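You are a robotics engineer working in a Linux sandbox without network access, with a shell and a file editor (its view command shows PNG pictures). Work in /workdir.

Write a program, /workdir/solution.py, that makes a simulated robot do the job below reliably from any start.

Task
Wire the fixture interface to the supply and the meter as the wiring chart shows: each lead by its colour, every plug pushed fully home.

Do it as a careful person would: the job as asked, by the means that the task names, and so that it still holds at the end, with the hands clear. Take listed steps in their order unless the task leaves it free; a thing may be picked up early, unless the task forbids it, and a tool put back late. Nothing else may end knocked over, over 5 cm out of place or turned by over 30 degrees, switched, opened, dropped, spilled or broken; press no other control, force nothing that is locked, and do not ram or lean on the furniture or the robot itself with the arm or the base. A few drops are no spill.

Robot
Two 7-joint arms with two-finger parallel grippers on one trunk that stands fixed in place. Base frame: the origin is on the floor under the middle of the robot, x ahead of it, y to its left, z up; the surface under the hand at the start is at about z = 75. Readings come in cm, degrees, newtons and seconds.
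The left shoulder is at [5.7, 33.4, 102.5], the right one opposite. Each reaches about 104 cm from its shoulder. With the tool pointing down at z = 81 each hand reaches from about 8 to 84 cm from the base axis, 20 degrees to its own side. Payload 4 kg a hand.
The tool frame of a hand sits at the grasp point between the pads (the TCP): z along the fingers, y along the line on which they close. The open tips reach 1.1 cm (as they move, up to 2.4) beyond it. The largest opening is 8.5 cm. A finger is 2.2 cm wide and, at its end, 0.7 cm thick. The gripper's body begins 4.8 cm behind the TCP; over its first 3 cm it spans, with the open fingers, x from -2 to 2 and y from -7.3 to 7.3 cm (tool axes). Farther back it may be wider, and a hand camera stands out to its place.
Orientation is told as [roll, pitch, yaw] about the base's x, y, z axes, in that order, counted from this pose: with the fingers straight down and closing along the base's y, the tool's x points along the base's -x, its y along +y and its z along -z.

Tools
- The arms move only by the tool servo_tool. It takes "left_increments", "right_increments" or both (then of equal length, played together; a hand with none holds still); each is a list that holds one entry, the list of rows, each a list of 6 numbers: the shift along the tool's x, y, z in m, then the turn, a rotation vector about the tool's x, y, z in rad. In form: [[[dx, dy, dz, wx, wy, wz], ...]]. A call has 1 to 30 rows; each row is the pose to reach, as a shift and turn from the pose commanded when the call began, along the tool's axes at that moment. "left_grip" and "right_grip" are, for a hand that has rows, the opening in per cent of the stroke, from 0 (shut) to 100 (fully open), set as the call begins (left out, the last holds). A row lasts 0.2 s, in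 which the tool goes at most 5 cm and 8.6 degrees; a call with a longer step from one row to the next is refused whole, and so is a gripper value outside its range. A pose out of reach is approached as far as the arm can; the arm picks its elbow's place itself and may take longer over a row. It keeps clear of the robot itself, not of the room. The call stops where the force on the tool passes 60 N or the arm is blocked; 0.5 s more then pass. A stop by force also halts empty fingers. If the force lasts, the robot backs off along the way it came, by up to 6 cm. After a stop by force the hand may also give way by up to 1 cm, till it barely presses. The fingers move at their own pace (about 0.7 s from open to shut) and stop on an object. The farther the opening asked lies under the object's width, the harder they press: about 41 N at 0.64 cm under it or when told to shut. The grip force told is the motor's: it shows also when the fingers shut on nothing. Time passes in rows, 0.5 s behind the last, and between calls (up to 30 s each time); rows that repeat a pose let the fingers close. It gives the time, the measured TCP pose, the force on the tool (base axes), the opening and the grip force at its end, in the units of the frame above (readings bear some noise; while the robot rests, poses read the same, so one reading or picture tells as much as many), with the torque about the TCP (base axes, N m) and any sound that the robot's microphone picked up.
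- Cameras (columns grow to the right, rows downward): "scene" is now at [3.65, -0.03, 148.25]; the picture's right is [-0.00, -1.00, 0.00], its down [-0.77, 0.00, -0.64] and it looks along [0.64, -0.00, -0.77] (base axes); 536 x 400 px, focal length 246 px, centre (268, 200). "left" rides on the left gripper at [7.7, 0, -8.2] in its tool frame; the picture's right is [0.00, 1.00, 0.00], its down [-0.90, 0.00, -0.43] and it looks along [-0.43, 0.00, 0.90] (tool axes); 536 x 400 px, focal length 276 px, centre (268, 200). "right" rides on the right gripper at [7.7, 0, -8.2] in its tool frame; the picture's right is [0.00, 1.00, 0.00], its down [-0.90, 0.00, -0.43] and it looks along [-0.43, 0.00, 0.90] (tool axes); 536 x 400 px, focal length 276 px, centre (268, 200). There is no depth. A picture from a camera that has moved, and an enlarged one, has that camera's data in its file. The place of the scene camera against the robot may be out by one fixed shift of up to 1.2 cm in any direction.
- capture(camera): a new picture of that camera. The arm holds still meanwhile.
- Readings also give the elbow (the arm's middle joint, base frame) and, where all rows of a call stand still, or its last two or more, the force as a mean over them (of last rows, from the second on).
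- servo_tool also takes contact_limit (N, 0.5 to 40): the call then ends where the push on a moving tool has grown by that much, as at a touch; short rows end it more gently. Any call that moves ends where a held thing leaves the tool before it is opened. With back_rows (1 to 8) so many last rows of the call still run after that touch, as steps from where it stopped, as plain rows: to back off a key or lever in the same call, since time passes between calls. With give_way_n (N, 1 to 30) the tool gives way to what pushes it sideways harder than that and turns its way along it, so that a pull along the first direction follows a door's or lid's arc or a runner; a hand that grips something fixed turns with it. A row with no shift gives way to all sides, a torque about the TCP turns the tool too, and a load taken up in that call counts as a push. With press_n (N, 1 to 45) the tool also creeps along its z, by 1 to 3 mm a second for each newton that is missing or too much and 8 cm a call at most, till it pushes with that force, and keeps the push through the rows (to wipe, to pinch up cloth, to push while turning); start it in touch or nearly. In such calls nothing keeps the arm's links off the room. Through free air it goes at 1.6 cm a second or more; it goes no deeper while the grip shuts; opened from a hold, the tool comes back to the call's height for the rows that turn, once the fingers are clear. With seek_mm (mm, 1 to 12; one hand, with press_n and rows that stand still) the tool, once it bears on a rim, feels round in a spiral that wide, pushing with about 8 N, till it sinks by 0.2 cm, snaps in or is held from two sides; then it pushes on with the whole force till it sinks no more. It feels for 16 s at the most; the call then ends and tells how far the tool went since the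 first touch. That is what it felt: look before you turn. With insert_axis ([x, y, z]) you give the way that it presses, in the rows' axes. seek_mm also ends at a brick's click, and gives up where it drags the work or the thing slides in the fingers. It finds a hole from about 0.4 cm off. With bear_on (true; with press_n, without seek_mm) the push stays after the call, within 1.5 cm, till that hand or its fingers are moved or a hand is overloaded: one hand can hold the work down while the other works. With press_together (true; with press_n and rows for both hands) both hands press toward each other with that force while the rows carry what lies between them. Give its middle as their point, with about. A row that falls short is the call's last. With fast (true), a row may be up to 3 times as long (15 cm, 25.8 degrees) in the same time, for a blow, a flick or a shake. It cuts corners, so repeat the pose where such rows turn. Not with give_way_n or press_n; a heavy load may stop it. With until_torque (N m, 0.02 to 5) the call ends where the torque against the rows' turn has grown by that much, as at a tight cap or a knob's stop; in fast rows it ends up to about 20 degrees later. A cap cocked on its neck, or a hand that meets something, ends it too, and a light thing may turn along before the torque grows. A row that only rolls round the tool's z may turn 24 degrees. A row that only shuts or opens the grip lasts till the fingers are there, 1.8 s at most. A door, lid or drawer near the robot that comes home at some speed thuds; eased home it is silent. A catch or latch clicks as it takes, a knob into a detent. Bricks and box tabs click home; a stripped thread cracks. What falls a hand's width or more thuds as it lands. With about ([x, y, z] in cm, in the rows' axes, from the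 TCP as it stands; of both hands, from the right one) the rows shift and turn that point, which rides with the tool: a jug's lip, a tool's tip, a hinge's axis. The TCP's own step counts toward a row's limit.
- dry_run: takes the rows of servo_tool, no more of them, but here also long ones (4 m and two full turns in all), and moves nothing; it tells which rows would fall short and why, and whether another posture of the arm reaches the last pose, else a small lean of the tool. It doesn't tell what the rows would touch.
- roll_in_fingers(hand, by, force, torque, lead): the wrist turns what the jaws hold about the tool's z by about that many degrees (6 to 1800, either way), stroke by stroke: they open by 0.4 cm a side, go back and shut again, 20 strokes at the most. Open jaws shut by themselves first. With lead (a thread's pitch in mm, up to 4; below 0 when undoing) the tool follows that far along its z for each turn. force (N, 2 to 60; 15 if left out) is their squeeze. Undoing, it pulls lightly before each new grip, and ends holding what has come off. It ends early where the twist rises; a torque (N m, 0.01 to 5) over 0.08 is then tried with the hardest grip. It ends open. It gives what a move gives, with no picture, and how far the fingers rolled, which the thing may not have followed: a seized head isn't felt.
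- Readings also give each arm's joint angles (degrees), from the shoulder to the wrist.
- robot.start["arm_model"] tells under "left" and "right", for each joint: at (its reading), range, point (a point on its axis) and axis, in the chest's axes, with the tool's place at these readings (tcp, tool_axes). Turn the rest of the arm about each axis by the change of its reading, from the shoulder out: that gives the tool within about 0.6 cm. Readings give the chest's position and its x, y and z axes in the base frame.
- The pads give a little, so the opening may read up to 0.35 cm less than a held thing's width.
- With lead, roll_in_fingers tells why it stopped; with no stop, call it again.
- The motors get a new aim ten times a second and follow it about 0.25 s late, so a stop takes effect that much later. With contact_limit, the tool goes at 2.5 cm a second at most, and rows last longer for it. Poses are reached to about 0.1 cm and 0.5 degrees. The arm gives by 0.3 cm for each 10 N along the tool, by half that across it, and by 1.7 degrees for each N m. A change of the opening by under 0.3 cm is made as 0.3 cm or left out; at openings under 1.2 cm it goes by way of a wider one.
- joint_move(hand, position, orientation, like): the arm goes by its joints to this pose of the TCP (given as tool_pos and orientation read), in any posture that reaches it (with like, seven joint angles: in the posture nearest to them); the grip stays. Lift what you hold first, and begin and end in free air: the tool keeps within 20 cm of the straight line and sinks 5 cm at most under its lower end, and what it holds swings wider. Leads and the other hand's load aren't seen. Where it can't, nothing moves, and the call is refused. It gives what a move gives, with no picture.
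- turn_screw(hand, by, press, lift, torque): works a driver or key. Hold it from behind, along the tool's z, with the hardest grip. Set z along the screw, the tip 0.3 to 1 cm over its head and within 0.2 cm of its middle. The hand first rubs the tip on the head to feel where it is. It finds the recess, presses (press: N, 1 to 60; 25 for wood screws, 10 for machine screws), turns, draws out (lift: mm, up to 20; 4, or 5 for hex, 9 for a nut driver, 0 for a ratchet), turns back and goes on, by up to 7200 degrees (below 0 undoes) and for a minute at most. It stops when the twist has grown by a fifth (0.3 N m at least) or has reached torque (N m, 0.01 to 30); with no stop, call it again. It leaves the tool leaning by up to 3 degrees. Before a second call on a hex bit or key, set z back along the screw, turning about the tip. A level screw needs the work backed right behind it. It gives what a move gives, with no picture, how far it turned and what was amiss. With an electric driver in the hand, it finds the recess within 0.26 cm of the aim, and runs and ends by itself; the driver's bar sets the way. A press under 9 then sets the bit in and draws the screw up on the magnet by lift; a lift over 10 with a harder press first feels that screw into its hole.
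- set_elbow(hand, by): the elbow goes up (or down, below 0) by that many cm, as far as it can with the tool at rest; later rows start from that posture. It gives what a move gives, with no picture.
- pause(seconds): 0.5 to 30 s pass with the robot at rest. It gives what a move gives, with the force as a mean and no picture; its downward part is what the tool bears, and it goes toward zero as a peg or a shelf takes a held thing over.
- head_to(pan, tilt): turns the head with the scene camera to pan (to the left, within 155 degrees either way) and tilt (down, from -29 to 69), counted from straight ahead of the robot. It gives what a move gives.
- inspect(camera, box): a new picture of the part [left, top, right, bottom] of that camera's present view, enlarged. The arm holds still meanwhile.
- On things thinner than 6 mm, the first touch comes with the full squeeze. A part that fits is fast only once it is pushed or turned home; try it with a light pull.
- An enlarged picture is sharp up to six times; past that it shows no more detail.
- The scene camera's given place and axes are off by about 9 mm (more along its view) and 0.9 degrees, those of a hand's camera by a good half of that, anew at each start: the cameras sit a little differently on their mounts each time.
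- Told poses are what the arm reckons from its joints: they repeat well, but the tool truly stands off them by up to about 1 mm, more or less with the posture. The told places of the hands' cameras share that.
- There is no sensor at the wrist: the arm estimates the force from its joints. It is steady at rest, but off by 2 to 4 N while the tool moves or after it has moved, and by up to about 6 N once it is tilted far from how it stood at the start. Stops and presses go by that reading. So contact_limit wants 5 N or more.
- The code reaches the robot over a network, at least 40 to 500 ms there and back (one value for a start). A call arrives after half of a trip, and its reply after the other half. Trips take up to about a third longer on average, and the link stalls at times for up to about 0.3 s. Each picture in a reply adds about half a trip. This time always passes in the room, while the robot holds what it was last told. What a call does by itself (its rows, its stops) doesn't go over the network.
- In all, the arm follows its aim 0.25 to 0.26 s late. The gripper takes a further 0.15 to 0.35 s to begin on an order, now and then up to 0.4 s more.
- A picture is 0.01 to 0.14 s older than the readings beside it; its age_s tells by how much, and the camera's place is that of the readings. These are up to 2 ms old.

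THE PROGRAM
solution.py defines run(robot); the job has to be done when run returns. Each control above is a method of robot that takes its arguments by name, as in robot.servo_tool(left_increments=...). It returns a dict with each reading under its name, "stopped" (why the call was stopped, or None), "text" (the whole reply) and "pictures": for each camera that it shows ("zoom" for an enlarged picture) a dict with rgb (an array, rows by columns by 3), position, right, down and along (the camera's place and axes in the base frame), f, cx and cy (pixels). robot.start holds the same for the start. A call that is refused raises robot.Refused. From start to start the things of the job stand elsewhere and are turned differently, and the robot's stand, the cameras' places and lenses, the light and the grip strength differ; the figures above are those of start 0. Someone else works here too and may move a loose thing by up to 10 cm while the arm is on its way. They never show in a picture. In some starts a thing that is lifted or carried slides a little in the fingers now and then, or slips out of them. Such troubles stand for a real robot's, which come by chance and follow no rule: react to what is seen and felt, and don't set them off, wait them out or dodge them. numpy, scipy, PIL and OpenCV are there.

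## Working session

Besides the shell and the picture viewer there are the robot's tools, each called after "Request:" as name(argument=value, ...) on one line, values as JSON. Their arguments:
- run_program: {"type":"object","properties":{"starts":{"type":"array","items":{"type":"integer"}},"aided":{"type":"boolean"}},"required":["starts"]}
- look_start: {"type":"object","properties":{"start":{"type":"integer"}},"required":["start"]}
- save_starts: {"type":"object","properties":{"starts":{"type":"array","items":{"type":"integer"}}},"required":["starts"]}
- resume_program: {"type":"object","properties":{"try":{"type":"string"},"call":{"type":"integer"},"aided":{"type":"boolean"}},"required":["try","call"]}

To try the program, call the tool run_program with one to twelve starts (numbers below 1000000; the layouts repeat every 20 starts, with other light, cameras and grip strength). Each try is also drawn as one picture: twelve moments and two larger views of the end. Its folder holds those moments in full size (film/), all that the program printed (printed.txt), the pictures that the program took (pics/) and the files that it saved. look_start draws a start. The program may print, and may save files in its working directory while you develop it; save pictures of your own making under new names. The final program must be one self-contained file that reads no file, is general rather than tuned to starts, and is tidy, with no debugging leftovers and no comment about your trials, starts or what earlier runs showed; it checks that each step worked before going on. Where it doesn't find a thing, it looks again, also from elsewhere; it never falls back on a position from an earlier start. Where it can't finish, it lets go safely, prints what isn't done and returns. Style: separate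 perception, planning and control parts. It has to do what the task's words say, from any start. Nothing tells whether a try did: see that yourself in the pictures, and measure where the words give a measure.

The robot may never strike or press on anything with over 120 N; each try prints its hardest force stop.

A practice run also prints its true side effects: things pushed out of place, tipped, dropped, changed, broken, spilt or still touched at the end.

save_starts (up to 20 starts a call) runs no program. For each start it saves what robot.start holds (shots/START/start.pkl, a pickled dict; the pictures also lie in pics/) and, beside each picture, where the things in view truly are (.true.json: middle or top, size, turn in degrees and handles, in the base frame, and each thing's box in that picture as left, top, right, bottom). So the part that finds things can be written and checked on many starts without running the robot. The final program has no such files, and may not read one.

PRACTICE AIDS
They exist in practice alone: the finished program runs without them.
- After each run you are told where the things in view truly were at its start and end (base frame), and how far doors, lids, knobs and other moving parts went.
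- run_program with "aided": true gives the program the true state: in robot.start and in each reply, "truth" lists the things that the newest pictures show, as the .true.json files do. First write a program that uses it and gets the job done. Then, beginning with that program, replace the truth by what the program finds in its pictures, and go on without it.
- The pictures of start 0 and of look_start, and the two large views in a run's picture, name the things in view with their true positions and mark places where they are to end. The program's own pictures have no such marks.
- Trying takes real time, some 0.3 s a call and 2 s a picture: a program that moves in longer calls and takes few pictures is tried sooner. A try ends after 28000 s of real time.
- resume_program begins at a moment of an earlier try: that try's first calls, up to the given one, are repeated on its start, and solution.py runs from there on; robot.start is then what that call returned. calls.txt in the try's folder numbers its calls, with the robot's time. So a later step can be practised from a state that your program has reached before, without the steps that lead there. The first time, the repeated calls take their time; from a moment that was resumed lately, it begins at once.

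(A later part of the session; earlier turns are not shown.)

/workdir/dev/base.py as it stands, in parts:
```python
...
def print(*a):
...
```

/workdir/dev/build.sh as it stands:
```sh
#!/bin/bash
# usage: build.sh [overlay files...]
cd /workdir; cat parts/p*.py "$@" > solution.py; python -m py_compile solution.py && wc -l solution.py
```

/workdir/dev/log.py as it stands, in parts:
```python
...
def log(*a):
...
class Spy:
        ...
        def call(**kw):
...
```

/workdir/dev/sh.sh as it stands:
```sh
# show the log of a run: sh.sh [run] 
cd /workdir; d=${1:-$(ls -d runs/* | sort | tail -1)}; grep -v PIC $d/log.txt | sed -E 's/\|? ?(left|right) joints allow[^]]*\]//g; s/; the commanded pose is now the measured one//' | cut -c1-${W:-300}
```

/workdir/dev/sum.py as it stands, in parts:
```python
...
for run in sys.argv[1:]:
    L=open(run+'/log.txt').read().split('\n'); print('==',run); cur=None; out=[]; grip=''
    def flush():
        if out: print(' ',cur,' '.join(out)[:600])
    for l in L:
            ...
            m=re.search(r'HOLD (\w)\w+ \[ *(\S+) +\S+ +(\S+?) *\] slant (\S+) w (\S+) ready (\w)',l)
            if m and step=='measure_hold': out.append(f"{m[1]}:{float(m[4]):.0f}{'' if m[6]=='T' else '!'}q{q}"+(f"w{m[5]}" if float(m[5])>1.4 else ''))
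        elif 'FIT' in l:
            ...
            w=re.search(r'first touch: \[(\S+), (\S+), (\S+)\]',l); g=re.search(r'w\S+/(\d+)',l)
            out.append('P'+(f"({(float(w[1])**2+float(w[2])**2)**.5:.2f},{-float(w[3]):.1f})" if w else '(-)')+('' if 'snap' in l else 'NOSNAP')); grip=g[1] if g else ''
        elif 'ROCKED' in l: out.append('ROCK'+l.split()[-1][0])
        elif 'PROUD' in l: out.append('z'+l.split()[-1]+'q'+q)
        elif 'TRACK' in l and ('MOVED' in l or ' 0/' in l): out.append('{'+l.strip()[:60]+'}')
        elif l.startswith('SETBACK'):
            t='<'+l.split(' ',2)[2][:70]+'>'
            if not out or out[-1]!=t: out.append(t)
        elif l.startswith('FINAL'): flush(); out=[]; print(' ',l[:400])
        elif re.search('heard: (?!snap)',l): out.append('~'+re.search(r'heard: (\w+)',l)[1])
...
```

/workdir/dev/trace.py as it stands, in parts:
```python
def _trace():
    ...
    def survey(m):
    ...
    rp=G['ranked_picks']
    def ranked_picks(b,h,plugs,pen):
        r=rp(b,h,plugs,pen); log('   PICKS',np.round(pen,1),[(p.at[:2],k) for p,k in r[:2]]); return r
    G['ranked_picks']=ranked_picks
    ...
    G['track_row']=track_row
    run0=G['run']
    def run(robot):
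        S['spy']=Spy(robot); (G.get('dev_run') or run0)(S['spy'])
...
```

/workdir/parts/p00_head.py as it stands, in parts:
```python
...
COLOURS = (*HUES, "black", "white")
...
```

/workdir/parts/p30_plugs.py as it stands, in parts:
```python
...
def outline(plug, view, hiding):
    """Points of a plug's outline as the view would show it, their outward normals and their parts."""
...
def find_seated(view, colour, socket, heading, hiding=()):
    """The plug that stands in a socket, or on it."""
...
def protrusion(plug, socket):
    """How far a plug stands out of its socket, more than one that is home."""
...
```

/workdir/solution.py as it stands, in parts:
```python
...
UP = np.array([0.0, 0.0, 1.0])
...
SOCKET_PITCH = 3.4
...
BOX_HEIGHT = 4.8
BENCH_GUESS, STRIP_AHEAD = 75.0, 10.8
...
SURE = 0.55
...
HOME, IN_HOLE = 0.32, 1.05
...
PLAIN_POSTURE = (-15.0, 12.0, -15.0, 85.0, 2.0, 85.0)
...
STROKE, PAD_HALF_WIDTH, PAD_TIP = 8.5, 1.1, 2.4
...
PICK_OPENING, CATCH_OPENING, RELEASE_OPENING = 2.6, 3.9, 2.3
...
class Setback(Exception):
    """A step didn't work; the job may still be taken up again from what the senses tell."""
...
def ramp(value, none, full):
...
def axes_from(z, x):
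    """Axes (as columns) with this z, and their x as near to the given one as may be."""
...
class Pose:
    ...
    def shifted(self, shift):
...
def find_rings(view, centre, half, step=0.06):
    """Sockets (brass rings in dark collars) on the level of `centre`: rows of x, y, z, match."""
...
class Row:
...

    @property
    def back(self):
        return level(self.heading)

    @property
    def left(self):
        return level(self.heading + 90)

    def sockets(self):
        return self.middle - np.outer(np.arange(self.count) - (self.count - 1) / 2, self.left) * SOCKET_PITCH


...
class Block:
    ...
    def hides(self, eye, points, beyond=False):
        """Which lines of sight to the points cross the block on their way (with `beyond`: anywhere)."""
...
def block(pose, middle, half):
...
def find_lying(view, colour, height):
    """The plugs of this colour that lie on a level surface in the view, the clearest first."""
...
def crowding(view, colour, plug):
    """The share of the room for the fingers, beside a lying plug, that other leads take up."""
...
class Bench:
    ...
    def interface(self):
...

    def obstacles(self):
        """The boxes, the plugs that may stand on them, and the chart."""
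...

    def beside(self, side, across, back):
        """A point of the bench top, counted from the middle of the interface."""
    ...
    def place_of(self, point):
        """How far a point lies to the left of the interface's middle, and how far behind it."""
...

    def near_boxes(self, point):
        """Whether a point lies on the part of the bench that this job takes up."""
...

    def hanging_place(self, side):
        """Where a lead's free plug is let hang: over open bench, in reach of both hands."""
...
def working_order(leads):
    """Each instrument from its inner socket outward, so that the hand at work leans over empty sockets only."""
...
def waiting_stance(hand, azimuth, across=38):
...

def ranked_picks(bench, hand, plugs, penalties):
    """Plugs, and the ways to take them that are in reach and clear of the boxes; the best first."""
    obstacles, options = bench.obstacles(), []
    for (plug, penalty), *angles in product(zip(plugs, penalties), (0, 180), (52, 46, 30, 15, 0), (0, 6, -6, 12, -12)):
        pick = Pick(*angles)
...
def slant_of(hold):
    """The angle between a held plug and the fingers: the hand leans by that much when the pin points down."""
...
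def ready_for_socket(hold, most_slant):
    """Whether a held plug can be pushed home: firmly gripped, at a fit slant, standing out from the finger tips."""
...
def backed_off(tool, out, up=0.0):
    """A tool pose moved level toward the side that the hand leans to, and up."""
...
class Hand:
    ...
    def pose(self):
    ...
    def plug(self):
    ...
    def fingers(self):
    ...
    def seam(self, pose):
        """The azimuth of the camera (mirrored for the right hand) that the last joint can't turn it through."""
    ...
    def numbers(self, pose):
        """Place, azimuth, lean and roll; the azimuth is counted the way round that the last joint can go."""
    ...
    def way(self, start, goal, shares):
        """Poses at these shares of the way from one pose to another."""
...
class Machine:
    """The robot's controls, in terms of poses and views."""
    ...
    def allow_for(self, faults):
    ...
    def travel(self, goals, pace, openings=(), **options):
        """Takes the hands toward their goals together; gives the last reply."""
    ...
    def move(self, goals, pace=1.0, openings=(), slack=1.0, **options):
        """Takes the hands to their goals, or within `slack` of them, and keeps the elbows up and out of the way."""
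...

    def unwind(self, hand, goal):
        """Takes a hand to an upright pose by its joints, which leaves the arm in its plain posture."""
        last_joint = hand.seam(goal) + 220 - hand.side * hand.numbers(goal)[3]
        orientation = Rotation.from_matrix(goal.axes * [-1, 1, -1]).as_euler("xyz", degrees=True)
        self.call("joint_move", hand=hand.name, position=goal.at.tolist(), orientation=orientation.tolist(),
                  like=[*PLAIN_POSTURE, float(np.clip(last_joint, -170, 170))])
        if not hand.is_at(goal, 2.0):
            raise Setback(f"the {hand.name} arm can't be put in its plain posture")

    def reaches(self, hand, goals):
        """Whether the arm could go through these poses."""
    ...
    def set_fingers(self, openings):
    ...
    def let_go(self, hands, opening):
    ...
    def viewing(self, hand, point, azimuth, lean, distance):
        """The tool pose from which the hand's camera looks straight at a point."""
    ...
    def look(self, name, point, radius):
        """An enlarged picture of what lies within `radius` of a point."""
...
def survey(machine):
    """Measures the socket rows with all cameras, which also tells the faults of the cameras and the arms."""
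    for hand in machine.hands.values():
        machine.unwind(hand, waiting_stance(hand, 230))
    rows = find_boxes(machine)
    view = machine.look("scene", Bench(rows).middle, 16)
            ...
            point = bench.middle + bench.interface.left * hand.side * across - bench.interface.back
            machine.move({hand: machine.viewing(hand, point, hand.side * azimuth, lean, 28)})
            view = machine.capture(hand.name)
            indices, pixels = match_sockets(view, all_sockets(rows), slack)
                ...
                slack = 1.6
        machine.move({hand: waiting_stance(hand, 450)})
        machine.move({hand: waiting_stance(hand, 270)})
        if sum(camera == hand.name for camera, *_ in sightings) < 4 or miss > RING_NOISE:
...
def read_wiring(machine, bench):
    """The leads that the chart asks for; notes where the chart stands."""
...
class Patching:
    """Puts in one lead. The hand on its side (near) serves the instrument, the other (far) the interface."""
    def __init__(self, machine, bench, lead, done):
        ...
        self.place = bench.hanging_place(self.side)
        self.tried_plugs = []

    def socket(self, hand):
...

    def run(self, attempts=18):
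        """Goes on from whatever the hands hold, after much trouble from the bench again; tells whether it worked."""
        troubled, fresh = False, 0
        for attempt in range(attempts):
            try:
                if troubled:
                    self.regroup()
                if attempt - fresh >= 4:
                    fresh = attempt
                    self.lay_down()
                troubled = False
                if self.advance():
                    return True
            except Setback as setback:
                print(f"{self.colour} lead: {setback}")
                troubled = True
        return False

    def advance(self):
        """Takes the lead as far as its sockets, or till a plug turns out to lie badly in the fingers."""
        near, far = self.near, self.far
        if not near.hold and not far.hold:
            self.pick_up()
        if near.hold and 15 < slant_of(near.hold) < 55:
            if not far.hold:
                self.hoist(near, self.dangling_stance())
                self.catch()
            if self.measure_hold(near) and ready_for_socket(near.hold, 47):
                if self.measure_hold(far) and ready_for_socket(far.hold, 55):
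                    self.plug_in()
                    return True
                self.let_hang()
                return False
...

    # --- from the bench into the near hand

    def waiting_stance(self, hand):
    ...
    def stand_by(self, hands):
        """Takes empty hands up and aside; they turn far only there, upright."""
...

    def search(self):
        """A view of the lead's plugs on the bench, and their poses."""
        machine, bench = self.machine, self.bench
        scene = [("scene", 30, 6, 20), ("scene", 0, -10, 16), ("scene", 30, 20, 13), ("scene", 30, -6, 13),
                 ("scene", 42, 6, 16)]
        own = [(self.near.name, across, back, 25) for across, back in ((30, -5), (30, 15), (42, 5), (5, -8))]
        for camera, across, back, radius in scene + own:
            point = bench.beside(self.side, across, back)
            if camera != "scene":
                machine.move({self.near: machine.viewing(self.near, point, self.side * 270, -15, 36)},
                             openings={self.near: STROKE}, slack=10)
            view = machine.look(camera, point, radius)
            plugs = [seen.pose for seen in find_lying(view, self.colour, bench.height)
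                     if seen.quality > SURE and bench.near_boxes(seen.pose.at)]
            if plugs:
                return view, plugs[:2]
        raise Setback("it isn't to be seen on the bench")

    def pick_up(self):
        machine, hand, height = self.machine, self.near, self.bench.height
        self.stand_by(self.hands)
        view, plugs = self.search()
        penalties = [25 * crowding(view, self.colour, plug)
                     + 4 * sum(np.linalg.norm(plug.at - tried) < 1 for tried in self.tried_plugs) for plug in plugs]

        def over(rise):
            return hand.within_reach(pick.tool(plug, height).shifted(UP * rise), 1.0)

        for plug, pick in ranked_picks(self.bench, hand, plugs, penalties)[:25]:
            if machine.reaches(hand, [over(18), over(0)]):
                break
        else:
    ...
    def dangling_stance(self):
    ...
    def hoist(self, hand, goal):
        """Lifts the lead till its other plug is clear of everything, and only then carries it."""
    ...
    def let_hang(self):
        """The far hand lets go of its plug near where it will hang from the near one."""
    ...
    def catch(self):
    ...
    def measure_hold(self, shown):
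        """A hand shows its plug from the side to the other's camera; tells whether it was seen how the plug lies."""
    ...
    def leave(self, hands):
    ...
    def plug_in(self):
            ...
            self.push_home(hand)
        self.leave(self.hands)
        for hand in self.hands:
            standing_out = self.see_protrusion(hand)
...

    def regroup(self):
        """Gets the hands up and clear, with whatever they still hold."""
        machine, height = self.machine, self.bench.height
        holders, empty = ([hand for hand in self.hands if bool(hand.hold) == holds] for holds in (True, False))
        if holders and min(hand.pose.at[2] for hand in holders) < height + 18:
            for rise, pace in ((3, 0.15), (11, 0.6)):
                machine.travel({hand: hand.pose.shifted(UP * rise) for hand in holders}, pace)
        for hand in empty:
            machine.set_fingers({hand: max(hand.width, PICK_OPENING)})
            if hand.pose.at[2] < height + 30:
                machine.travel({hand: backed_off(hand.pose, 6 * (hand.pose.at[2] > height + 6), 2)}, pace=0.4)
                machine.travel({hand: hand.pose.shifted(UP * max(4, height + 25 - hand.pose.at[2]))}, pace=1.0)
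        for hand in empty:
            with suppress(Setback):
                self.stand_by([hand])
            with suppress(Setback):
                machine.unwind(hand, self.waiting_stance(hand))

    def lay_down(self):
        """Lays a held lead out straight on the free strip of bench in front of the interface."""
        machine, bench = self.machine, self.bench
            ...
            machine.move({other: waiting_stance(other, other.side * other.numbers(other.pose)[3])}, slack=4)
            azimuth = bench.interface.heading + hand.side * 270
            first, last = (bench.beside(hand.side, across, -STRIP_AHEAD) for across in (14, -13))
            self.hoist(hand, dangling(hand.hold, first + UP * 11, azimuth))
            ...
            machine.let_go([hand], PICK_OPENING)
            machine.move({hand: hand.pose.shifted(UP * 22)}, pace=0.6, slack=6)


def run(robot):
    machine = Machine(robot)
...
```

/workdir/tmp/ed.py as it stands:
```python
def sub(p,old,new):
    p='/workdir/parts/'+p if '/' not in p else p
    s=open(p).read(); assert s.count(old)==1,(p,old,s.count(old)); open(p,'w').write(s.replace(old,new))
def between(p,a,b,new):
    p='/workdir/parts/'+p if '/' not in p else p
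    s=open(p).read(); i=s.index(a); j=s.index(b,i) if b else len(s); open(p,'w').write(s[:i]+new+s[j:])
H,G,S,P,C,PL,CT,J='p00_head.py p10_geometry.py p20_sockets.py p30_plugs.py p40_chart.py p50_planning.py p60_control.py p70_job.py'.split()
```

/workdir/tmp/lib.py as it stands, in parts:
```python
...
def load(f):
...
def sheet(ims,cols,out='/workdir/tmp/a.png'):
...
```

```bash
cd /workdir; W=200 dev/sh.sh | grep -E "^  (TRIAL|AFTER|SETB| ROCK| AIM| HOLD| PROUD| PICKS)|^SETB|press_n|set_e|reach|>> .* (lay|pick|regr)|heard|find_lying" | sed -E 's/J\[[^]]*\]//; s/.about.: \[[^]]*\]/about/' | cut -c1-170; d=$(ls -d runs/* | tail -1); python dev/m.py tmp/a.png 3 0.8 $d/*__scene.png $d/*catch_right.png
```

```text
>> black regroup
>> black lay_down
4 set_e t 153.7 r14 {'hand': 'left', 'by': 3.9} L [58.83,24.43,100.66] [-0.2,-38.7,-82.4] F[1.0,-0.7,-0.9] w1.28/30  
9 set_e t 166.6 r27 {'hand': 'right', 'by': 3.0} R [45.28,14.25,91.46] [0.0,-45.0,24.7] F[-0.9,0.2,-0.9] w3.88/0  
11 set_e t 172.1 r32 {'hand': 'right', 'by': 7.5} R [44.22,-38.04,109.98] [0.0,-0.3,25.1] F[-0.9,1.4,-1.9] w3.88/0  right hand out of reach, approached as far as the arm 
17 set_e t 193.1 r51 {'hand': 'left', 'by': 4.4} L [48.8,-12.03,91.78] [0.0,51.7,90.1] F[1.4,-0.4,-0.1] w1.32/30  
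>> black pick_up
24 set_e t 212.1 r67 {'hand': 'right', 'by': 3.9} R [44.01,-25.01,110.04] [0.1,0.0,-19.9] F[-0.6,0.5,-0.9] w3.88/0  
   FIT find_lying black q0.96 [50.7   4.68 75.61] tilt 90.1 az 107 err [0.02 0.05 0.01] tilt 90 cpu 0.9
   FIT find_lying black q0.70 [67.88  8.12 75.61] tilt 90.0 az -86 err [17.29  2.93  0.01] tilt 90 cpu 0.9
   FIT find_lying black q0.65 [67.95  6.04 75.61] tilt 90.0 az 70 err [17.45  1.41  0.01] tilt 90 cpu 0.9
26 DRY {'stopped': None, 'every row is in reach': ''} every row is in reach
   HOLD left [-0.19 -0.02  2.31] slant -119.8 w 1.28 ready False
37 set_e t 237.7 r87 {'hand': 'left', 'by': 2.1} L [53.77,16.92,116.83] [0.1,-0.2,-130.0] F[-0.2,-0.1,0.1] w1.32/30  
39 set_e t 242.7 r93 {'hand': 'right', 'by': 3.2} R [40.82,6.7,102.62] [0.2,-24.8,39.6] F[0.2,0.4,-0.8] w3.88/0  
   HOLD right [-0.07  0.08  2.08] slant 51.1 w 1.28 ready True
   HOLD left [-0.16  0.01  2.31] slant -119.6 w 1.32 ready False
   HOLD right [-0.08 -0.03  2.4 ] slant 53.5 w 1.28 ready True
>> black regroup
>> black lay_down
>> black pick_up
   FIT find_lying black q0.95 [48.87  6.8  75.61] tilt 90.1 az 58 err [0.02 0.04 0.01] tilt 90 cpu 1.3
   FIT find_lying black q0.71 [67.75  1.4  75.61] tilt 89.9 az -109 err [18.66 -5.87  0.01] tilt 90 cpu 1.3
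   FIT find_lying black q0.70 [67.83  4.71 75.61] tilt 89.9 az 83 err [18.87 -2.    0.01] tilt 90 cpu 1.3
78 DRY {'stopped': None, 'every row is in reach': ''} every row is in reach
   HOLD left [-0.53 -0.08  2.39] slant 37.7 w 1.32 ready True
102 set_e t 361.6 r205 {'hand': 'right', 'by': 4.1} R [57.89,19.52,89.96] [-0.2,-52.1,24.8] F[0.6,0.1,-1.0] w3.88/0  right hand out of reach, approached as far as the arm
105 set_e t 368.2 r211 {'hand': 'right', 'by': 3.1} R [57.92,19.49,94.99] [-0.2,-52.1,24.8] F[-0.3,-2.4,-1.0] w1.32/30  
   HOLD right [-0.06  0.03  2.11] slant 34.6 w 1.32 ready True
   HOLD left [-0.53  0.01  2.38] slant 38.2 w 1.32 ready True
   HOLD right [-0.04 -0.01  2.04] slant 34.5 w 1.32 ready True
   AIMERR [ 0.02 -0.02  0.02] [-0.    0.03  0.06]
118 servo t 396.5 r253 {'press_n': 24.0, 'seek_mm': 6, about} R [58.17,5.83,83.54] [1.5,-34.3,-0.8] F[1.1,-0.7,-0.2] w1.28/30 J[51,45,5,9
   PROUD right 0.64
   ROCK right
132 servo t 413.6 r281  R [58.49,5.87,82.54] [1.4,-35.3,-0.7] F[1.1,-2.8,15.0] w1.28/30  | heard: snap
   ROCKED True
134 servo t 418.9 r290 {'press_n': 24.0, 'seek_mm': 6, about} L [71.65,1.4,82.88] [0.4,-39.4,-82.8] F[2.8,-0.8,1.2] w1.28/30 J[3,63,-18,
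   PROUD right -0.12
   PROUD left -0.06
```

View /workdir/tmp/a.png

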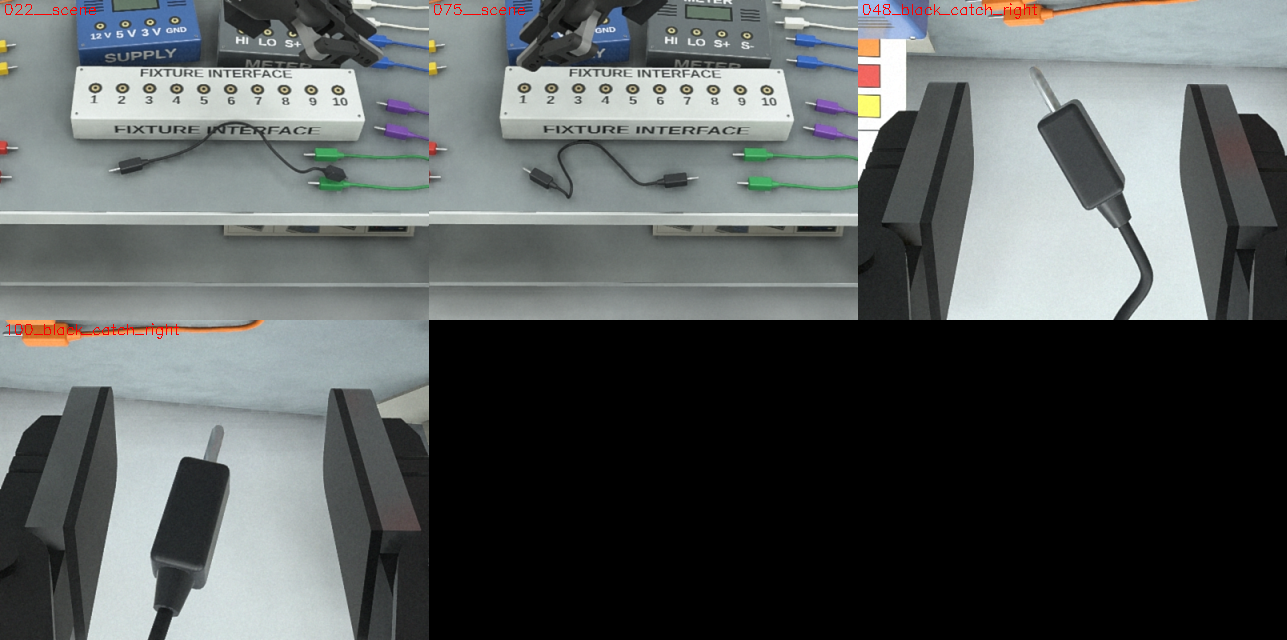

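```bash
cd /workdir; cat > tmp/t9.py <<'E'
exec(open('tmp/lib.py').read())
W=dict(black=('supply',3,1),orange=('supply',2,4),red=('supply',1,0),yellow=('supply',0,2),blue=('meter',0,7),green=('meter',1,5),white=('meter',2,9),purple=('meter',3,6))
ims=[]
for run in sys.argv[1:]:
    rows,F,links=calib(run); f=sorted(glob.glob(run+'/*__scene.png'),key=lambda f:int(f.split('/')[-1].split('_')[0]))[-1]; v=view_of(load(f),F,links); out=[]
    im=v.rgb[...,::-1].astype(np.uint8).copy(); im=cv2.resize(im,None,fx=1.3,fy=1.3)
    for c,w in W.items():
        for box,k in Lead(c,*w).sockets.items():
            s=rows[box].sockets()[k]; seen=find_seated(v,c,s,rows[box].heading)
            wrong=max(find_seated(v,o,s,rows[box].heading).quality for o in COLOURS if o!=c)
            out.append(f"{c[:3]}{box[0]} {seen.quality:.2f}/{wrong:.2f} z{protrusion(seen.pose,s):.2f}")
            for u in v.project(outline(seen.pose,v,())[0]): cv2.circle(im,tuple(int(x*1.3*16+2) for x in u),10,(255,0,255),-1,cv2.LINE_AA,4)
    print(run,v.pixel_size(s),' | '.join(out)); ims.append(im)
sheet(ims,2)
E
python tmp/t9.py runs/022_start3 runs/022_start4
```

```text
runs/022_start3 0.06377680817484657 blas 0.67/0.72 z-0.21 | blai 0.81/0.88 z-0.21 | oras 0.84/0.68 z0.02 | orai 0.84/0.40 z-0.21 | reds 0.73/0.47 z0.04 | redi 0.89/0.37 z-0.05 | yels 0.85/0.65 z0.02 | yeli 0.84/0.44 z-0.24 | blum 0.84/0.40 z-0.05 | blui 0.87/0.52 z-0.06 | grem 0.77/0.34 z-0.33 | grei 0.85/0.51 z-0.18 | whim 0.84/0.47 z0.05 | whii 0.69/0.69 z-0.06 | purm 0.86/0.39 z0.02 | puri 0.82/0.58 z-0.12
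runs/022_start4 0.06417923911278774 blas 0.65/0.64 z-0.07 | blai 0.87/0.90 z-0.17 | oras 0.84/0.75 z0.04 | orai 0.93/0.45 z-0.22 | reds 0.74/0.45 z0.01 | redi 0.88/0.38 z-0.19 | yels 0.83/0.62 z0.03 | yeli 0.90/0.35 z-0.03 | blum 0.74/0.37 z0.09 | blui 0.82/0.40 z-0.24 | grem 0.86/0.39 z-0.01 | grei 0.85/0.52 z-0.26 | whim 0.86/0.44 z0.06 | whii 0.67/0.64 z-0.09 | purm 0.67/0.54 z-0.28 | puri 0.87/0.49 z-0.21
```

View /workdir/tmp/a.png

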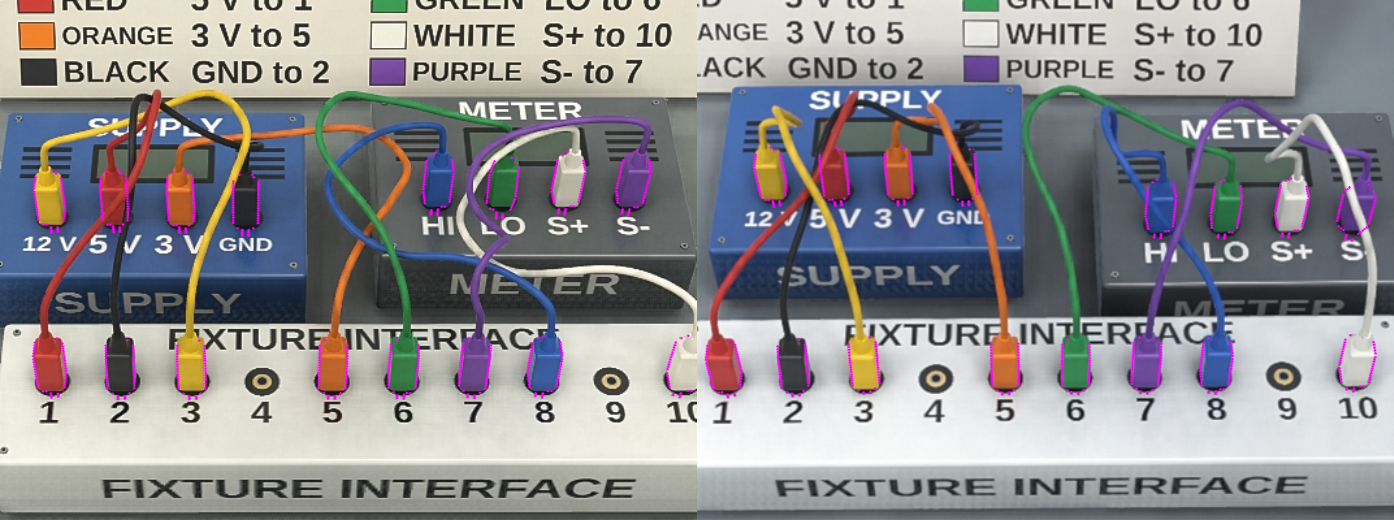

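```bash
cd /workdir; python - <<'E'
exec(open('/workdir/tmp/ed.py').read())
between(PL,'    def obstacles','    def beside','''    def boxes(self):
        return [block(row.frame, [0 if box == "interface" else 2.0, 0, -BOX_HEIGHT / 2],
                      [4.2 if box == "interface" else 5.7, row.half_length + 2.9, BOX_HEIGHT / 2])
                for box, row in self.rows.items()]

    def obstacles(self):
        """The boxes, the plugs that may stand on them, and the chart."""
        return [*self.boxes(), block(self.chart, [-5, 0, -6], [16, 19, 5]),
                *(block(row.frame, [0, 0, 3], [1, row.half_length + 1, 3]) for row in self.rows.values())]

''')
between(PL,'    def near_boxes','    def hanging_place','''    def open_to(self, view, point):
        """Whether a point lies on the part of the bench that this job takes up, with no box in the view's way."""
        across, back = self.place_of(point)
        return abs(across) < 48 and -22 < back < 36 and not any(box.hides(view.at, point) for box in self.boxes())

''')
sub(S,'''    def sockets(self):
        return self.middle''','''    @property
    def frame(self):
        return Pose(self.middle, axes_from(UP, self.back))

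    @property
    def half_length(self):
        return (self.count - 1) * SOCKET_PITCH / 2

    def sockets(self):
        return self.middle''')
between(J,'    def search(self)','        def over(rise)','''    def search(self):
        """The lead's plugs on the bench, each with a penalty for being hard to take or having failed before."""
        machine, bench, found = self.machine, self.bench, []
        scene = [("scene", 30, 6, 20), ("scene", 0, -10, 16), ("scene", 30, 20, 13), ("scene", 30, -6, 13),
                 ("scene", 42, 6, 16)]
        own = [(self.near.name, across, back, 25) for across, back in ((30, -5), (30, 15), (42, 5), (5, -8))]
        for camera, across, back, radius in scene + own:
            point = bench.beside(self.side, across, back)
            if len(found) >= (2 if camera == "scene" or self.tried_plugs else 1):
                break
            if camera != "scene":
                machine.move({self.near: machine.viewing(self.near, point, self.side * 270, -15, 36)},
                             openings={self.near: STROKE}, slack=10)
            view = machine.look(camera, point, radius)
            for seen in find_lying(view, self.colour, bench.height):
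                at = seen.pose.at
                if seen.quality > SURE and bench.open_to(view, at) \\
                        and all(np.linalg.norm(at - plug.at) > 1.2 for plug, _ in found):
                    tries = sum(np.linalg.norm(at - tried) < 1 for tried in self.tried_plugs)
                    found.append((seen.pose, 25 * crowding(view, self.colour, seen.pose) + 4 * tries
                                  + 5 * ramp(seen.quality, SURE + 0.2, SURE)))
        if not found:
            raise Setback("it isn't to be seen on the bench")
        return found

    def pick_up(self):
        machine, hand, height = self.machine, self.near, self.bench.height
        self.stand_by(self.hands)
        options = ranked_picks(self.bench, hand, self.search())

''')
sub(J,"for plug, pick in ranked_picks(self.bench, hand, plugs, penalties)[:25]:","for plug, pick in options[:25]:")
sub(PL,"def ranked_picks(bench, hand, plugs, penalties):","def ranked_picks(bench, hand, found):")
sub(PL,"product(zip(plugs, penalties), (0, 180)","product(found, (0, 180)")
sub(J,'''            azimuth = bench.interface.heading + hand.side * 270
            first, last = (bench.beside(hand.side, across, -STRIP_AHEAD) for across in (14, -13))''','''            azimuth = bench.interface.heading + hand.side * (270 if slant_of(hand.hold) > 0 else 450)
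            first, last = (bench.beside(hand.side, across, -STRIP_AHEAD) for across in (14, -8))''')
sub(J,"        self.tried_plugs = []\n","        self.tried_plugs, self.plugged_in = [], False\n")
between(J,'    def run(self, attempts','    # --- from the bench','''    def run(self, attempts=18):
        """Goes on from whatever the hands hold, after much trouble from the bench again; tells whether it worked."""
        for attempt in range(attempts):
            try:
                if attempt % 5 == 4:
                    self.lay_down()
                self.advance()
            except Setback as setback:
                print(f"{self.colour} lead: {setback}")
                self.regroup()
            if self.plugged_in:
                return True
        self.give_up()
        return False

    def advance(self):
        """Takes the lead as far as its sockets, or till a plug turns out to lie badly in the fingers."""
        near, far = self.near, self.far
        if not near.hold and not far.hold:
            self.pick_up()
        if not near.hold or not 15 < slant_of(near.hold) < 55:
            return self.lay_down()
        if not far.hold:
            self.hoist(near, self.dangling_stance())
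            self.catch()
        if not self.measure_hold(near) or not ready_for_socket(near.hold, 47):
            return self.lay_down()
        if not self.measure_hold(far) or not ready_for_socket(far.hold, 55):
            return self.let_hang()
        return self.plug_in()

''')
sub(J,'''        self.leave(self.hands)
        for hand''','''        self.plugged_in = True
        self.leave(self.hands)
        for hand''')
between(J,'    def regroup','    def lay_down','''    def regroup(self):
        """Gets the hands up and clear as far as they will go, with whatever they still hold."""
        machine, height = self.machine, self.bench.height
        holders, empty = ([hand for hand in self.hands if bool(hand.hold) == holds] for holds in (True, False))
        if holders and min(hand.pose.at[2] for hand in holders) < height + 18:
            with suppress(Setback):
                for rise, pace in ((3, 0.15), (11, 0.6)):
                    machine.travel({hand: hand.pose.shifted(UP * rise) for hand in holders}, pace)
        for hand in empty:
            with suppress(Setback):
                machine.set_fingers({hand: max(hand.width, PICK_OPENING)})
                if hand.pose.at[2] < height + 30:
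                    machine.travel({hand: backed_off(hand.pose, 6 * (hand.pose.at[2] > height + 6), 2)}, pace=0.4)
                    machine.travel({hand: hand.pose.shifted(UP * max(4, height + 25 - hand.pose.at[2]))}, pace=1.0)
        for hand in empty:
            with suppress(Setback):
                self.stand_by([hand])
            machine.unwind(hand, self.waiting_stance(hand))

''')
between(J,'def run(robot)','','''    def give_up(self):
        """Leaves the lead on the bench, and the hands empty and aside."""
        for _ in range(3):
            with suppress(Setback):
                self.lay_down()
            self.regroup()
        self.machine.let_go(self.hands, PICK_OPENING)


def not_home(machine, bench, leads):
    """The leads of which the scene camera doesn't show both plugs home in their sockets."""
    failed = []
    for box, row in bench.rows.items():
        view = machine.look("scene", row.middle + UP, 0.6 * row.half_length + 5)
        bare = find_rings(view, row.middle, (4, row.half_length + 2))
        for lead in [lead for lead in leads if box in lead.sockets]:
            socket = row.sockets()[lead.sockets[box]]
            seen = find_seated(view, lead.colour, socket, row.heading)
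            if np.any(cdist(bare[bare[:, 3] > 0.85, :3], [socket]) < 0.5) or seen.quality < SURE - 0.1 \\
                    or protrusion(seen.pose, socket) > HOME + 0.1:
                failed.append(lead)
    return [lead for lead in leads if lead in failed]


def prepare(machine, attempts=3):
    """The bench and the leads that the chart asks for, or None."""
    for _ in range(attempts):
        try:
            bench = survey(machine)
            return bench, working_order(read_wiring(machine, bench))
        except Setback as setback:
            print(f"survey: {setback}")
    return None


def run(robot):
    machine = Machine(robot)
    prepared = prepare(machine)
    if not prepared:
        print("Not done: no lead is put in.")
        return
    (bench, leads), done = prepared, []
    for lead in leads:
        patching = Patching(machine, bench, lead, done)
        if patching.run():
            done.append(lead)
    with suppress(Setback):
        machine.move({hand: waiting_stance(hand, hand.side * hand.numbers(hand.pose)[3])
                      for hand in machine.hands.values()}, slack=10)
    missing = [lead for lead in leads if lead not in done] + not_home(machine, bench, done)
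    print(f"Not done: {', '.join(lead.colour for lead in missing)}." if missing else "All leads are in and home.")
''')
sub(J,"            machine.move({hand: hand.pose.shifted(UP * 22)}, pace=0.6, slack=6)\n\n\n","            machine.move({hand: hand.pose.shifted(UP * 22)}, pace=0.6, slack=6)\n\n")
between(CT,'    def unwind','    def reaches','''    def unwind(self, hand, goal):
        """Takes a hand to an upright pose by its joints, if it can, which leaves the arm in its plain posture."""
        last_joint = hand.seam(goal) + 220 - hand.side * hand.numbers(goal)[3]
        orientation = Rotation.from_matrix(goal.axes * [-1, 1, -1]).as_euler("xyz", degrees=True)
        with suppress(Setback):
            self.call("joint_move", hand=hand.name, position=goal.at.tolist(), orientation=orientation.tolist(),
                      like=[*PLAIN_POSTURE, float(np.clip(last_joint, -170, 170))])

''')
sub(J,'''    for hand in machine.hands.values():
        machine.unwind(hand, waiting_stance(hand, 230))
''','''    machine.allow_for({camera: np.zeros_like(faults) for camera, faults in machine.faults.items()})
    for hand in machine.hands.values():
        machine.unwind(hand, waiting_stance(hand, 230))
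        machine.move({hand: waiting_stance(hand, 230)}, slack=6)
''')
sub(J,"azimuth, lean, 28)})\n            view = machine.capture","azimuth, lean, 28)}, slack=10)\n            view = machine.capture")
sub(J,"waiting_stance(hand, 450)})","waiting_stance(hand, 450)}, slack=6)")
sub(J,"        machine.move({hand: waiting_stance(hand, 270)})","        machine.move({hand: waiting_stance(hand, 270)}, slack=6)")
s=open('dev/trace.py').read()
s=s.replace("def ranked_picks(b,h,plugs,pen):\n        r=rp(b,h,plugs,pen); log('   PICKS',np.round(pen,1)","def ranked_picks(b,h,found):\n        r=rp(b,h,found); log('   PICKS',np.round([p for _,p in found],1)")
s=s.replace("    run0=G['run']","""    nh=G['not_home']
    def not_home(m,b,leads):
        S['spy'].tag='final'; r=nh(m,b,leads); log('FINAL done',len(leads),'not home',[l.colour for l in r]); return r
    G['not_home']=not_home
    run0=G['run']""")
open('dev/trace.py','w').write(s)
s=open('dev/sum.py').read()
s=s.replace("        elif 'PROUD' in l: out.append('z'+l.split()[-1]+'q'+q)","        elif 'PROUD' in l:\n            z=l.split()[-1]\n            if z=='None' or abs(float(z))>.15 or float(q)<.58: out.append('z'+z+'q'+q)")
s=s.replace("""out.append(f"{m[1]}:{float(m[4]):.0f}{'' if m[6]=='T' else '!'}q{q}"+""","""out.append(f"{m[1]}{float(m[4]):.0f}{'' if m[6]=='T' else '!'}"+(f"q{q}" if float(q)<.76 else '')+""")
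s=s.replace("""out.append('P'+(f"({(float(w[1])**2+float(w[2])**2)**.5:.2f},{-float(w[3]):.1f})" if w else '(-)')""","""out.append('P'+((f"({(float(w[1])**2+float(w[2])**2)**.5:.2f})" if (float(w[1])**2+float(w[2])**2)**.5>.2 else '') if w else '(-)')""")
s=s.replace("print(' ',cur,' '.join(out)[:600])","print(' |',cur[:3],' '.join(o for o in out if o!='pick')[:600],end='')").replace("print('==',run)","print('==',run[5:],end='')")
s=s.replace("print(' ',l[:400])","print(' ',l[:400],end='')")
open('dev/sum.py','w').write(s)
E
dev/build.sh dev/log.py dev/trace.py; python -m pyflakes solution.py 2>/dev/null | head
```

```text
1626 solution.py
```

Request:
run_program(starts=[5,6,8,9,10,11], aided=true)

```text
start 5: the program ran to its end; ended at 784 s after 476 calls; force stops 0; side effects: none; picture: runs/029_start5/film.png
truly, at the start (base frame, cm): yellow patch lead middle [55.5, 31.8, 75.3]; yellow patch plug middle [51.5, 23.8, 75.6], turned 167.0 degrees; yellow patch plug middle [55.6, 22.9, 75.6], turned 167.0 degrees; red patch lead middle [39.7, 31.8, 75.3]; red patch plug middle [36.0, 23.7, 75.6], turned 169.0 degrees; red patch plug middle [40.1, 22.9, 75.6], turned 169.0 degrees; orange patch lead middle [61.7, 27.3, 75.3]; orange patch plug middle [64.1, 18.7, 75.6], turned -150.0 degrees; orange patch plug middle [67.7, 20.7, 75.6], turned -150.0 degrees; black patch lead middle [45.5, 31.3, 75.3]; black patch plug middle [43.7, 22.5, 75.6], turned -178.0 degrees; black patch plug middle [47.9, 22.7, 75.6], turned -178.0 degrees; blue patch lead middle [52.3, -39.6, 75.3]; blue patch plug middle [51.2, -30.7, 75.6], turned -7.0 degrees; blue patch plug middle [55.4, -31.2, 75.6], turned -7.0 degrees; green patch lead middle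 [32.4, -41.9, 75.3]
truly, at the end (base frame, cm): yellow patch lead middle [51.9, 2.5, 87.1]; yellow patch plug middle [55.9, 8.6, 80.9], turned 6.0 degrees; yellow patch plug middle [44.5, 2.5, 80.9], turned 90.0 degrees; red patch lead middle [50.1, 4.2, 87.7]; red patch plug middle [56.3, 5.2, 80.9], turned 6.0 degrees; red patch plug middle [44.5, 9.3, 80.9], turned 90.0 degrees; orange patch lead middle [50.5, -1.9, 88.5]; orange patch plug middle [44.5, -4.3, 80.9], turned 91.0 degrees; orange patch plug middle [56.7, 1.9, 80.9], turned 6.0 degrees; black patch lead middle [51.3, 2.7, 87.7]; black patch plug middle [44.5, 5.9, 80.9], turned 114.0 degrees; black patch plug middle [57.1, -1.5, 80.9], turned 4.0 degrees; blue patch lead middle [49.8, -11.8, 88.7]; blue patch plug middle [44.5, -14.5, 80.9], turned 0.0 degrees; blue patch plug middle [55.9, -10.5, 80.9], turned 174.0 degrees; green patch lead middle [51.9, -7.7, 87.0]
All leads are in and home.

start 6: the program ran to its end; ended at 978 s after 511 calls; force stops 0; side effects: none; picture: runs/029_start6/film.png
truly, at the start (base frame, cm): yellow patch lead middle [66.4, 41.0, 75.3]; yellow patch plug middle [67.3, 32.1, 75.6], turned -160.0 degrees; yellow patch plug middle [71.3, 33.6, 75.6], turned -160.0 degrees; red patch lead middle [54.5, 40.0, 75.3]; red patch plug middle [51.0, 31.8, 75.6], turned 171.0 degrees; red patch plug middle [55.1, 31.1, 75.6], turned 171.0 degrees; orange patch lead middle [79.7, 37.3, 75.3]; orange patch plug middle [76.3, 29.1, 75.6], turned 172.0 degrees; orange patch plug middle [80.5, 28.4, 75.6], turned 172.0 degrees; black patch lead middle [60.1, 37.1, 75.3]; black patch plug middle [58.8, 28.2, 75.6], turned -176.0 degrees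; black patch plug middle [63.0, 28.6, 75.6], turned -176.0 degrees; blue patch lead middle [68.8, -30.5, 75.3]; blue patch plug middle [68.1, -21.5, 75.6], turned -9.0 degrees; blue patch plug middle [72.2, -22.2, 75.6], turned -9.0 degrees; green patch lead middle [51.0, -33.2, 75.3]
truly, at the end (base frame, cm): yellow patch lead middle [66.4, 13.6, 87.3]; yellow patch plug middle [69.7, 20.2, 80.9], turned -1.0 degrees; yellow patch plug middle [59.5, 12.5, 80.9], turned 90.0 degrees; red patch lead middle [64.3, 14.7, 87.8]; red patch plug middle [69.7, 16.8, 80.9], turned -1.0 degrees; red patch plug middle [59.5, 19.3, 80.9], turned 89.0 degrees; orange patch lead middle [67.6, 7.4, 84.9]; orange patch plug middle [69.7, 13.4, 80.9], turned 89.0 degrees; orange patch plug middle [59.5, 5.7, 80.9], turned 179.0 degrees; black patch lead middle [64.9, 13.3, 88.3]; black patch plug middle [59.5, 15.9, 80.9], turned 90.0 degrees; black patch plug middle [69.7, 10.0, 80.9], turned -1.0 degrees; blue patch lead middle [63.8, 2.0, 85.7]; blue patch plug middle [69.7, 0.3, 80.9], turned -174.0 degrees; blue patch plug middle [59.5, -4.5, 80.9], turned 90.0 degrees; green patch lead middle [66.3, 2.8, 87.3]
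All leads are in and home.

start 8: the program ran to its end; ended at 901 s after 436 calls; force stops 0; side effects: none; picture: runs/029_start8/film.png
truly, at the start (base frame, cm): yellow patch lead middle [71.3, 31.2, 75.3]; yellow patch plug middle [67.6, 23.1, 75.6], turned 169.0 degrees; yellow patch plug middle [71.7, 22.3, 75.6], turned 169.0 degrees; red patch lead middle [50.1, 22.9, 75.3]; red patch plug middle [47.1, 14.5, 75.6], turned 174.0 degrees; red patch plug middle [51.2, 14.0, 75.6], turned 174.0 degrees; orange patch lead middle [77.4, 32.8, 75.3]; orange patch plug middle [75.1, 24.2, 75.6], turned 179.0 degrees; orange patch plug middle [79.3, 24.1, 75.6], turned 179.0 degrees; black patch lead middle [62.9, 34.8, 75.3]; black patch plug middle [57.4, 27.8, 75.6], turned 155.0 degrees; black patch plug middle [61.2, 26.0, 75.6], turned 155.0 degrees; blue patch lead middle [67.7, -33.3, 75.3]; blue patch plug middle [66.1, -24.5, 75.6], turned -3.0 degrees; blue patch plug middle [70.3, -24.7, 75.6], turned -3.0 degrees; green patch lead middle [52.7, -36.8, 75.3]
truly, at the end (base frame, cm): yellow patch lead middle [65.8, 8.5, 88.0]; yellow patch plug middle [70.5, 14.3, 80.9], turned -4.0 degrees; yellow patch plug middle [59.5, 7.5, 80.9], turned 89.0 degrees; red patch lead middle [64.5, 8.5, 85.9]; red patch plug middle [70.2, 10.9, 80.9], turned -4.0 degrees; red patch plug middle [59.5, 14.3, 80.9], turned 89.0 degrees; orange patch lead middle [66.6, 1.0, 87.0]; orange patch plug middle [70.0, 7.5, 80.9], turned -4.0 degrees; orange patch plug middle [59.5, 0.7, 80.9], turned 90.0 degrees; black patch lead middle [64.0, 5.1, 88.0]; black patch plug middle [59.5, 10.9, 80.9], turned 179.0 degrees; black patch plug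 middle [69.8, 4.1, 80.9], turned -5.0 degrees; blue patch lead middle [65.0, -6.8, 88.7]; blue patch plug middle [59.5, -9.5, 80.9], turned 1.0 degrees; blue patch plug middle [71.1, -5.2, 80.9], turned 177.0 degrees; green patch lead middle [66.8, -2.6, 87.3]
All leads are in and home.

start 9: the program ran to its end; ended at 779 s after 460 calls; force stops 0; side effects: none; picture: runs/029_start9/film.png
truly, at the start (base frame, cm): yellow patch lead middle [54.4, 30.9, 75.3]; yellow patch plug middle [51.7, 22.4, 75.6], turned 176.0 degrees; yellow patch plug middle [55.9, 22.2, 75.6], turned 176.0 degrees; red patch lead middle [36.9, 33.8, 75.3]; red patch plug middle [32.8, 25.9, 75.6], turned 166.0 degrees; red patch plug middle [36.9, 24.9, 75.6], turned 166.0 degrees; orange patch lead middle [68.9, 28.0, 75.3]; orange patch plug middle [69.8, 19.2, 75.6], turned -160.0 degrees; orange patch plug middle [73.8, 20.6, 75.6], turned -160.0 degrees; black patch lead middle [43.3, 35.2, 75.3]; black patch plug middle [43.5, 26.3, 75.6], turned -165.0 degrees; black patch plug middle [47.6, 27.3, 75.6], turned -165.0 degrees; blue patch lead middle [52.4, -37.8, 75.3]; blue patch plug middle [52.0, -28.8, 75.6], turned -10.0 degrees; blue patch plug middle [56.1, -29.7, 75.6], turned -12.0 degrees; green patch lead middle [39.0, -32.5, 75.3]
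truly, at the end (base frame, cm): yellow patch lead middle [51.5, 7.5, 87.3]; yellow patch plug middle [55.0, 13.6, 80.9], turned 4.0 degrees; yellow patch plug middle [44.5, 7.5, 80.9], turned 89.0 degrees; red patch lead middle [49.4, 8.2, 85.9]; red patch plug middle [55.2, 10.3, 80.9], turned 4.0 degrees; red patch plug middle [44.5, 14.3, 80.9], turned 90.0 degrees; orange patch lead middle [49.9, 3.0, 88.7]; orange patch plug middle [44.5, 0.7, 80.9], turned 90.0 degrees; orange patch plug middle [55.5, 6.9, 80.9], turned 4.0 degrees; black patch lead middle [48.9, 3.5, 85.5]; black patch plug middle [55.7, 3.5, 80.9], turned 3.0 degrees; black patch plug middle [44.5, 10.9, 80.9], turned 88.0 degrees; blue patch lead middle [49.8, -3.4, 85.7]; blue patch plug middle [56.1, -5.2, 80.9], turned -179.0 degrees; blue patch plug middle [44.5, -9.5, 80.9], turned 90.0 degrees; green patch lead middle [52.1, -2.5, 86.9]
Not done: black.

start 10: the program ran to its end; ended at 1094 s after 555 calls; force stops 0; side effects: none; picture: runs/029_start10/film.png
truly, at the start (base frame, cm): yellow patch lead middle [65.9, 39.6, 75.3]; yellow patch plug middle [62.1, 31.5, 75.6], turned 169.0 degrees; yellow patch plug middle [66.2, 30.7, 75.6], turned 169.0 degrees; red patch lead middle [51.3, 35.8, 75.4]; red patch plug middle [45.0, 29.3, 75.6], turned 149.0 degrees; red patch plug middle [48.7, 27.4, 75.6], turned 149.0 degrees; orange patch lead middle [77.9, 37.3, 75.3]; orange patch plug middle [75.6, 28.7, 75.6], turned 179.0 degrees; orange patch plug middle [79.8, 28.6, 75.6], turned 179.0 degrees; black patch lead middle [56.1, 39.2, 75.3]; black patch plug middle [53.3, 30.7, 75.7], turned 173.0 degrees; black patch plug middle [57.4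, 30.3, 75.6], turned 174.0 degrees; blue patch lead middle [60.4, -33.5, 75.4]; blue patch plug middle [61.3, -24.5, 75.7], turned -19.0 degrees; blue patch plug middle [65.3, -25.9, 75.6], turned -20.0 degrees; green patch lead middle [44.8, -26.4, 75.3]
truly, at the end (base frame, cm): yellow patch lead middle [60.8, 13.5, 88.0]; yellow patch plug middle [65.2, 19.4, 80.9], turned -2.0 degrees; yellow patch plug middle [54.5, 12.5, 80.9], turned 89.0 degrees; red patch lead middle [59.1, 16.3, 88.6]; red patch plug middle [65.1, 16.0, 80.9], turned -1.0 degrees; red patch plug middle [54.5, 19.3, 80.9], turned 0.0 degrees; orange patch lead middle [61.9, 5.7, 85.5]; orange patch plug middle [65.1, 12.6, 80.9], turned -1.0 degrees; orange patch plug middle [54.5, 5.7, 80.9], turned 89.0 degrees; black patch lead middle [59.1, 10.0, 87.8]; black patch plug middle [54.5, 15.9, 80.9], turned -180.0 degrees; black patch plug middle [65.0, 9.2, 80.9], turned -3.0 degrees; blue patch lead middle [59.3, 1.6, 86.1]; blue patch plug middle [65.1, -0.3, 80.9], turned -175.0 degrees; blue patch plug middle [54.5, -4.5, 80.9], turned 90.0 degrees; green patch lead middle [61.6, 2.4, 87.2]
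yellow lead: the left hand can't get to where it was sent
All leads are in and home.

start 11: the program ran to its end; ended at 761 s after 447 calls; force stops 0; side effects: none; picture: runs/029_start11/film.png
truly, at the start (base frame, cm): yellow patch lead middle [52.2, 29.3, 75.3]; yellow patch plug middle [50.8, 20.5, 75.6], turned -175.0 degrees; yellow patch plug middle [55.0, 20.8, 75.6], turned -175.0 degrees; red patch lead middle [35.6, 27.5, 75.3]; red patch plug middle [32.8, 19.1, 75.6], turned 175.0 degrees; red patch plug middle [37.0, 18.7, 75.6], turned 175.0 degrees; orange patch lead middle [60.8, 28.4, 75.3]; orange patch plug middle [60.9, 19.4, 75.6], turned -165.0 degrees; orange patch plug middle [64.9, 20.5, 75.6], turned -165.0 degrees; black patch lead middle [45.4, 27.4, 75.3]; black patch plug middle [41.5, 19.4, 75.6], turned 167.0 degrees; black patch plug middle [45.6, 18.5, 75.6], turned 167.0 degrees; blue patch lead middle [55.5, -42.0, 75.3]; blue patch plug middle [52.9, -33.4, 75.6], turned 3.0 degrees; blue patch plug middle [57.1, -33.2, 75.6], turned 3.0 degrees; green patch lead middle [32.0, -35.3, 75.3]
truly, at the end (base frame, cm): yellow patch lead middle [51.3, 3.6, 87.7]; yellow patch plug middle [55.1, 9.9, 80.9], turned -5.0 degrees; yellow patch plug middle [44.5, 2.5, 80.9], turned 90.0 degrees; red patch lead middle [49.4, 3.7, 86.0]; red patch plug middle [54.8, 6.5, 80.9], turned -5.0 degrees; red patch plug middle [44.5, 9.3, 80.9], turned 89.0 degrees; orange patch lead middle [49.3, -1.2, 88.7]; orange patch plug middle [44.5, -4.3, 80.9], turned 91.0 degrees; orange patch plug middle [54.5, 3.1, 80.9], turned -5.0 degrees; black patch lead middle [48.1, -1.2, 85.4]; black patch plug middle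 [54.2, -0.3, 80.9], turned -6.0 degrees; black patch plug middle [44.5, 5.9, 80.9], turned 89.0 degrees; blue patch lead middle [49.2, -8.7, 85.8]; blue patch plug middle [54.8, -11.2, 80.9], turned -173.0 degrees; blue patch plug middle [44.5, -14.5, 80.9], turned 90.0 degrees; green patch lead middle [51.6, -8.2, 87.3]
All leads are in and home.
```

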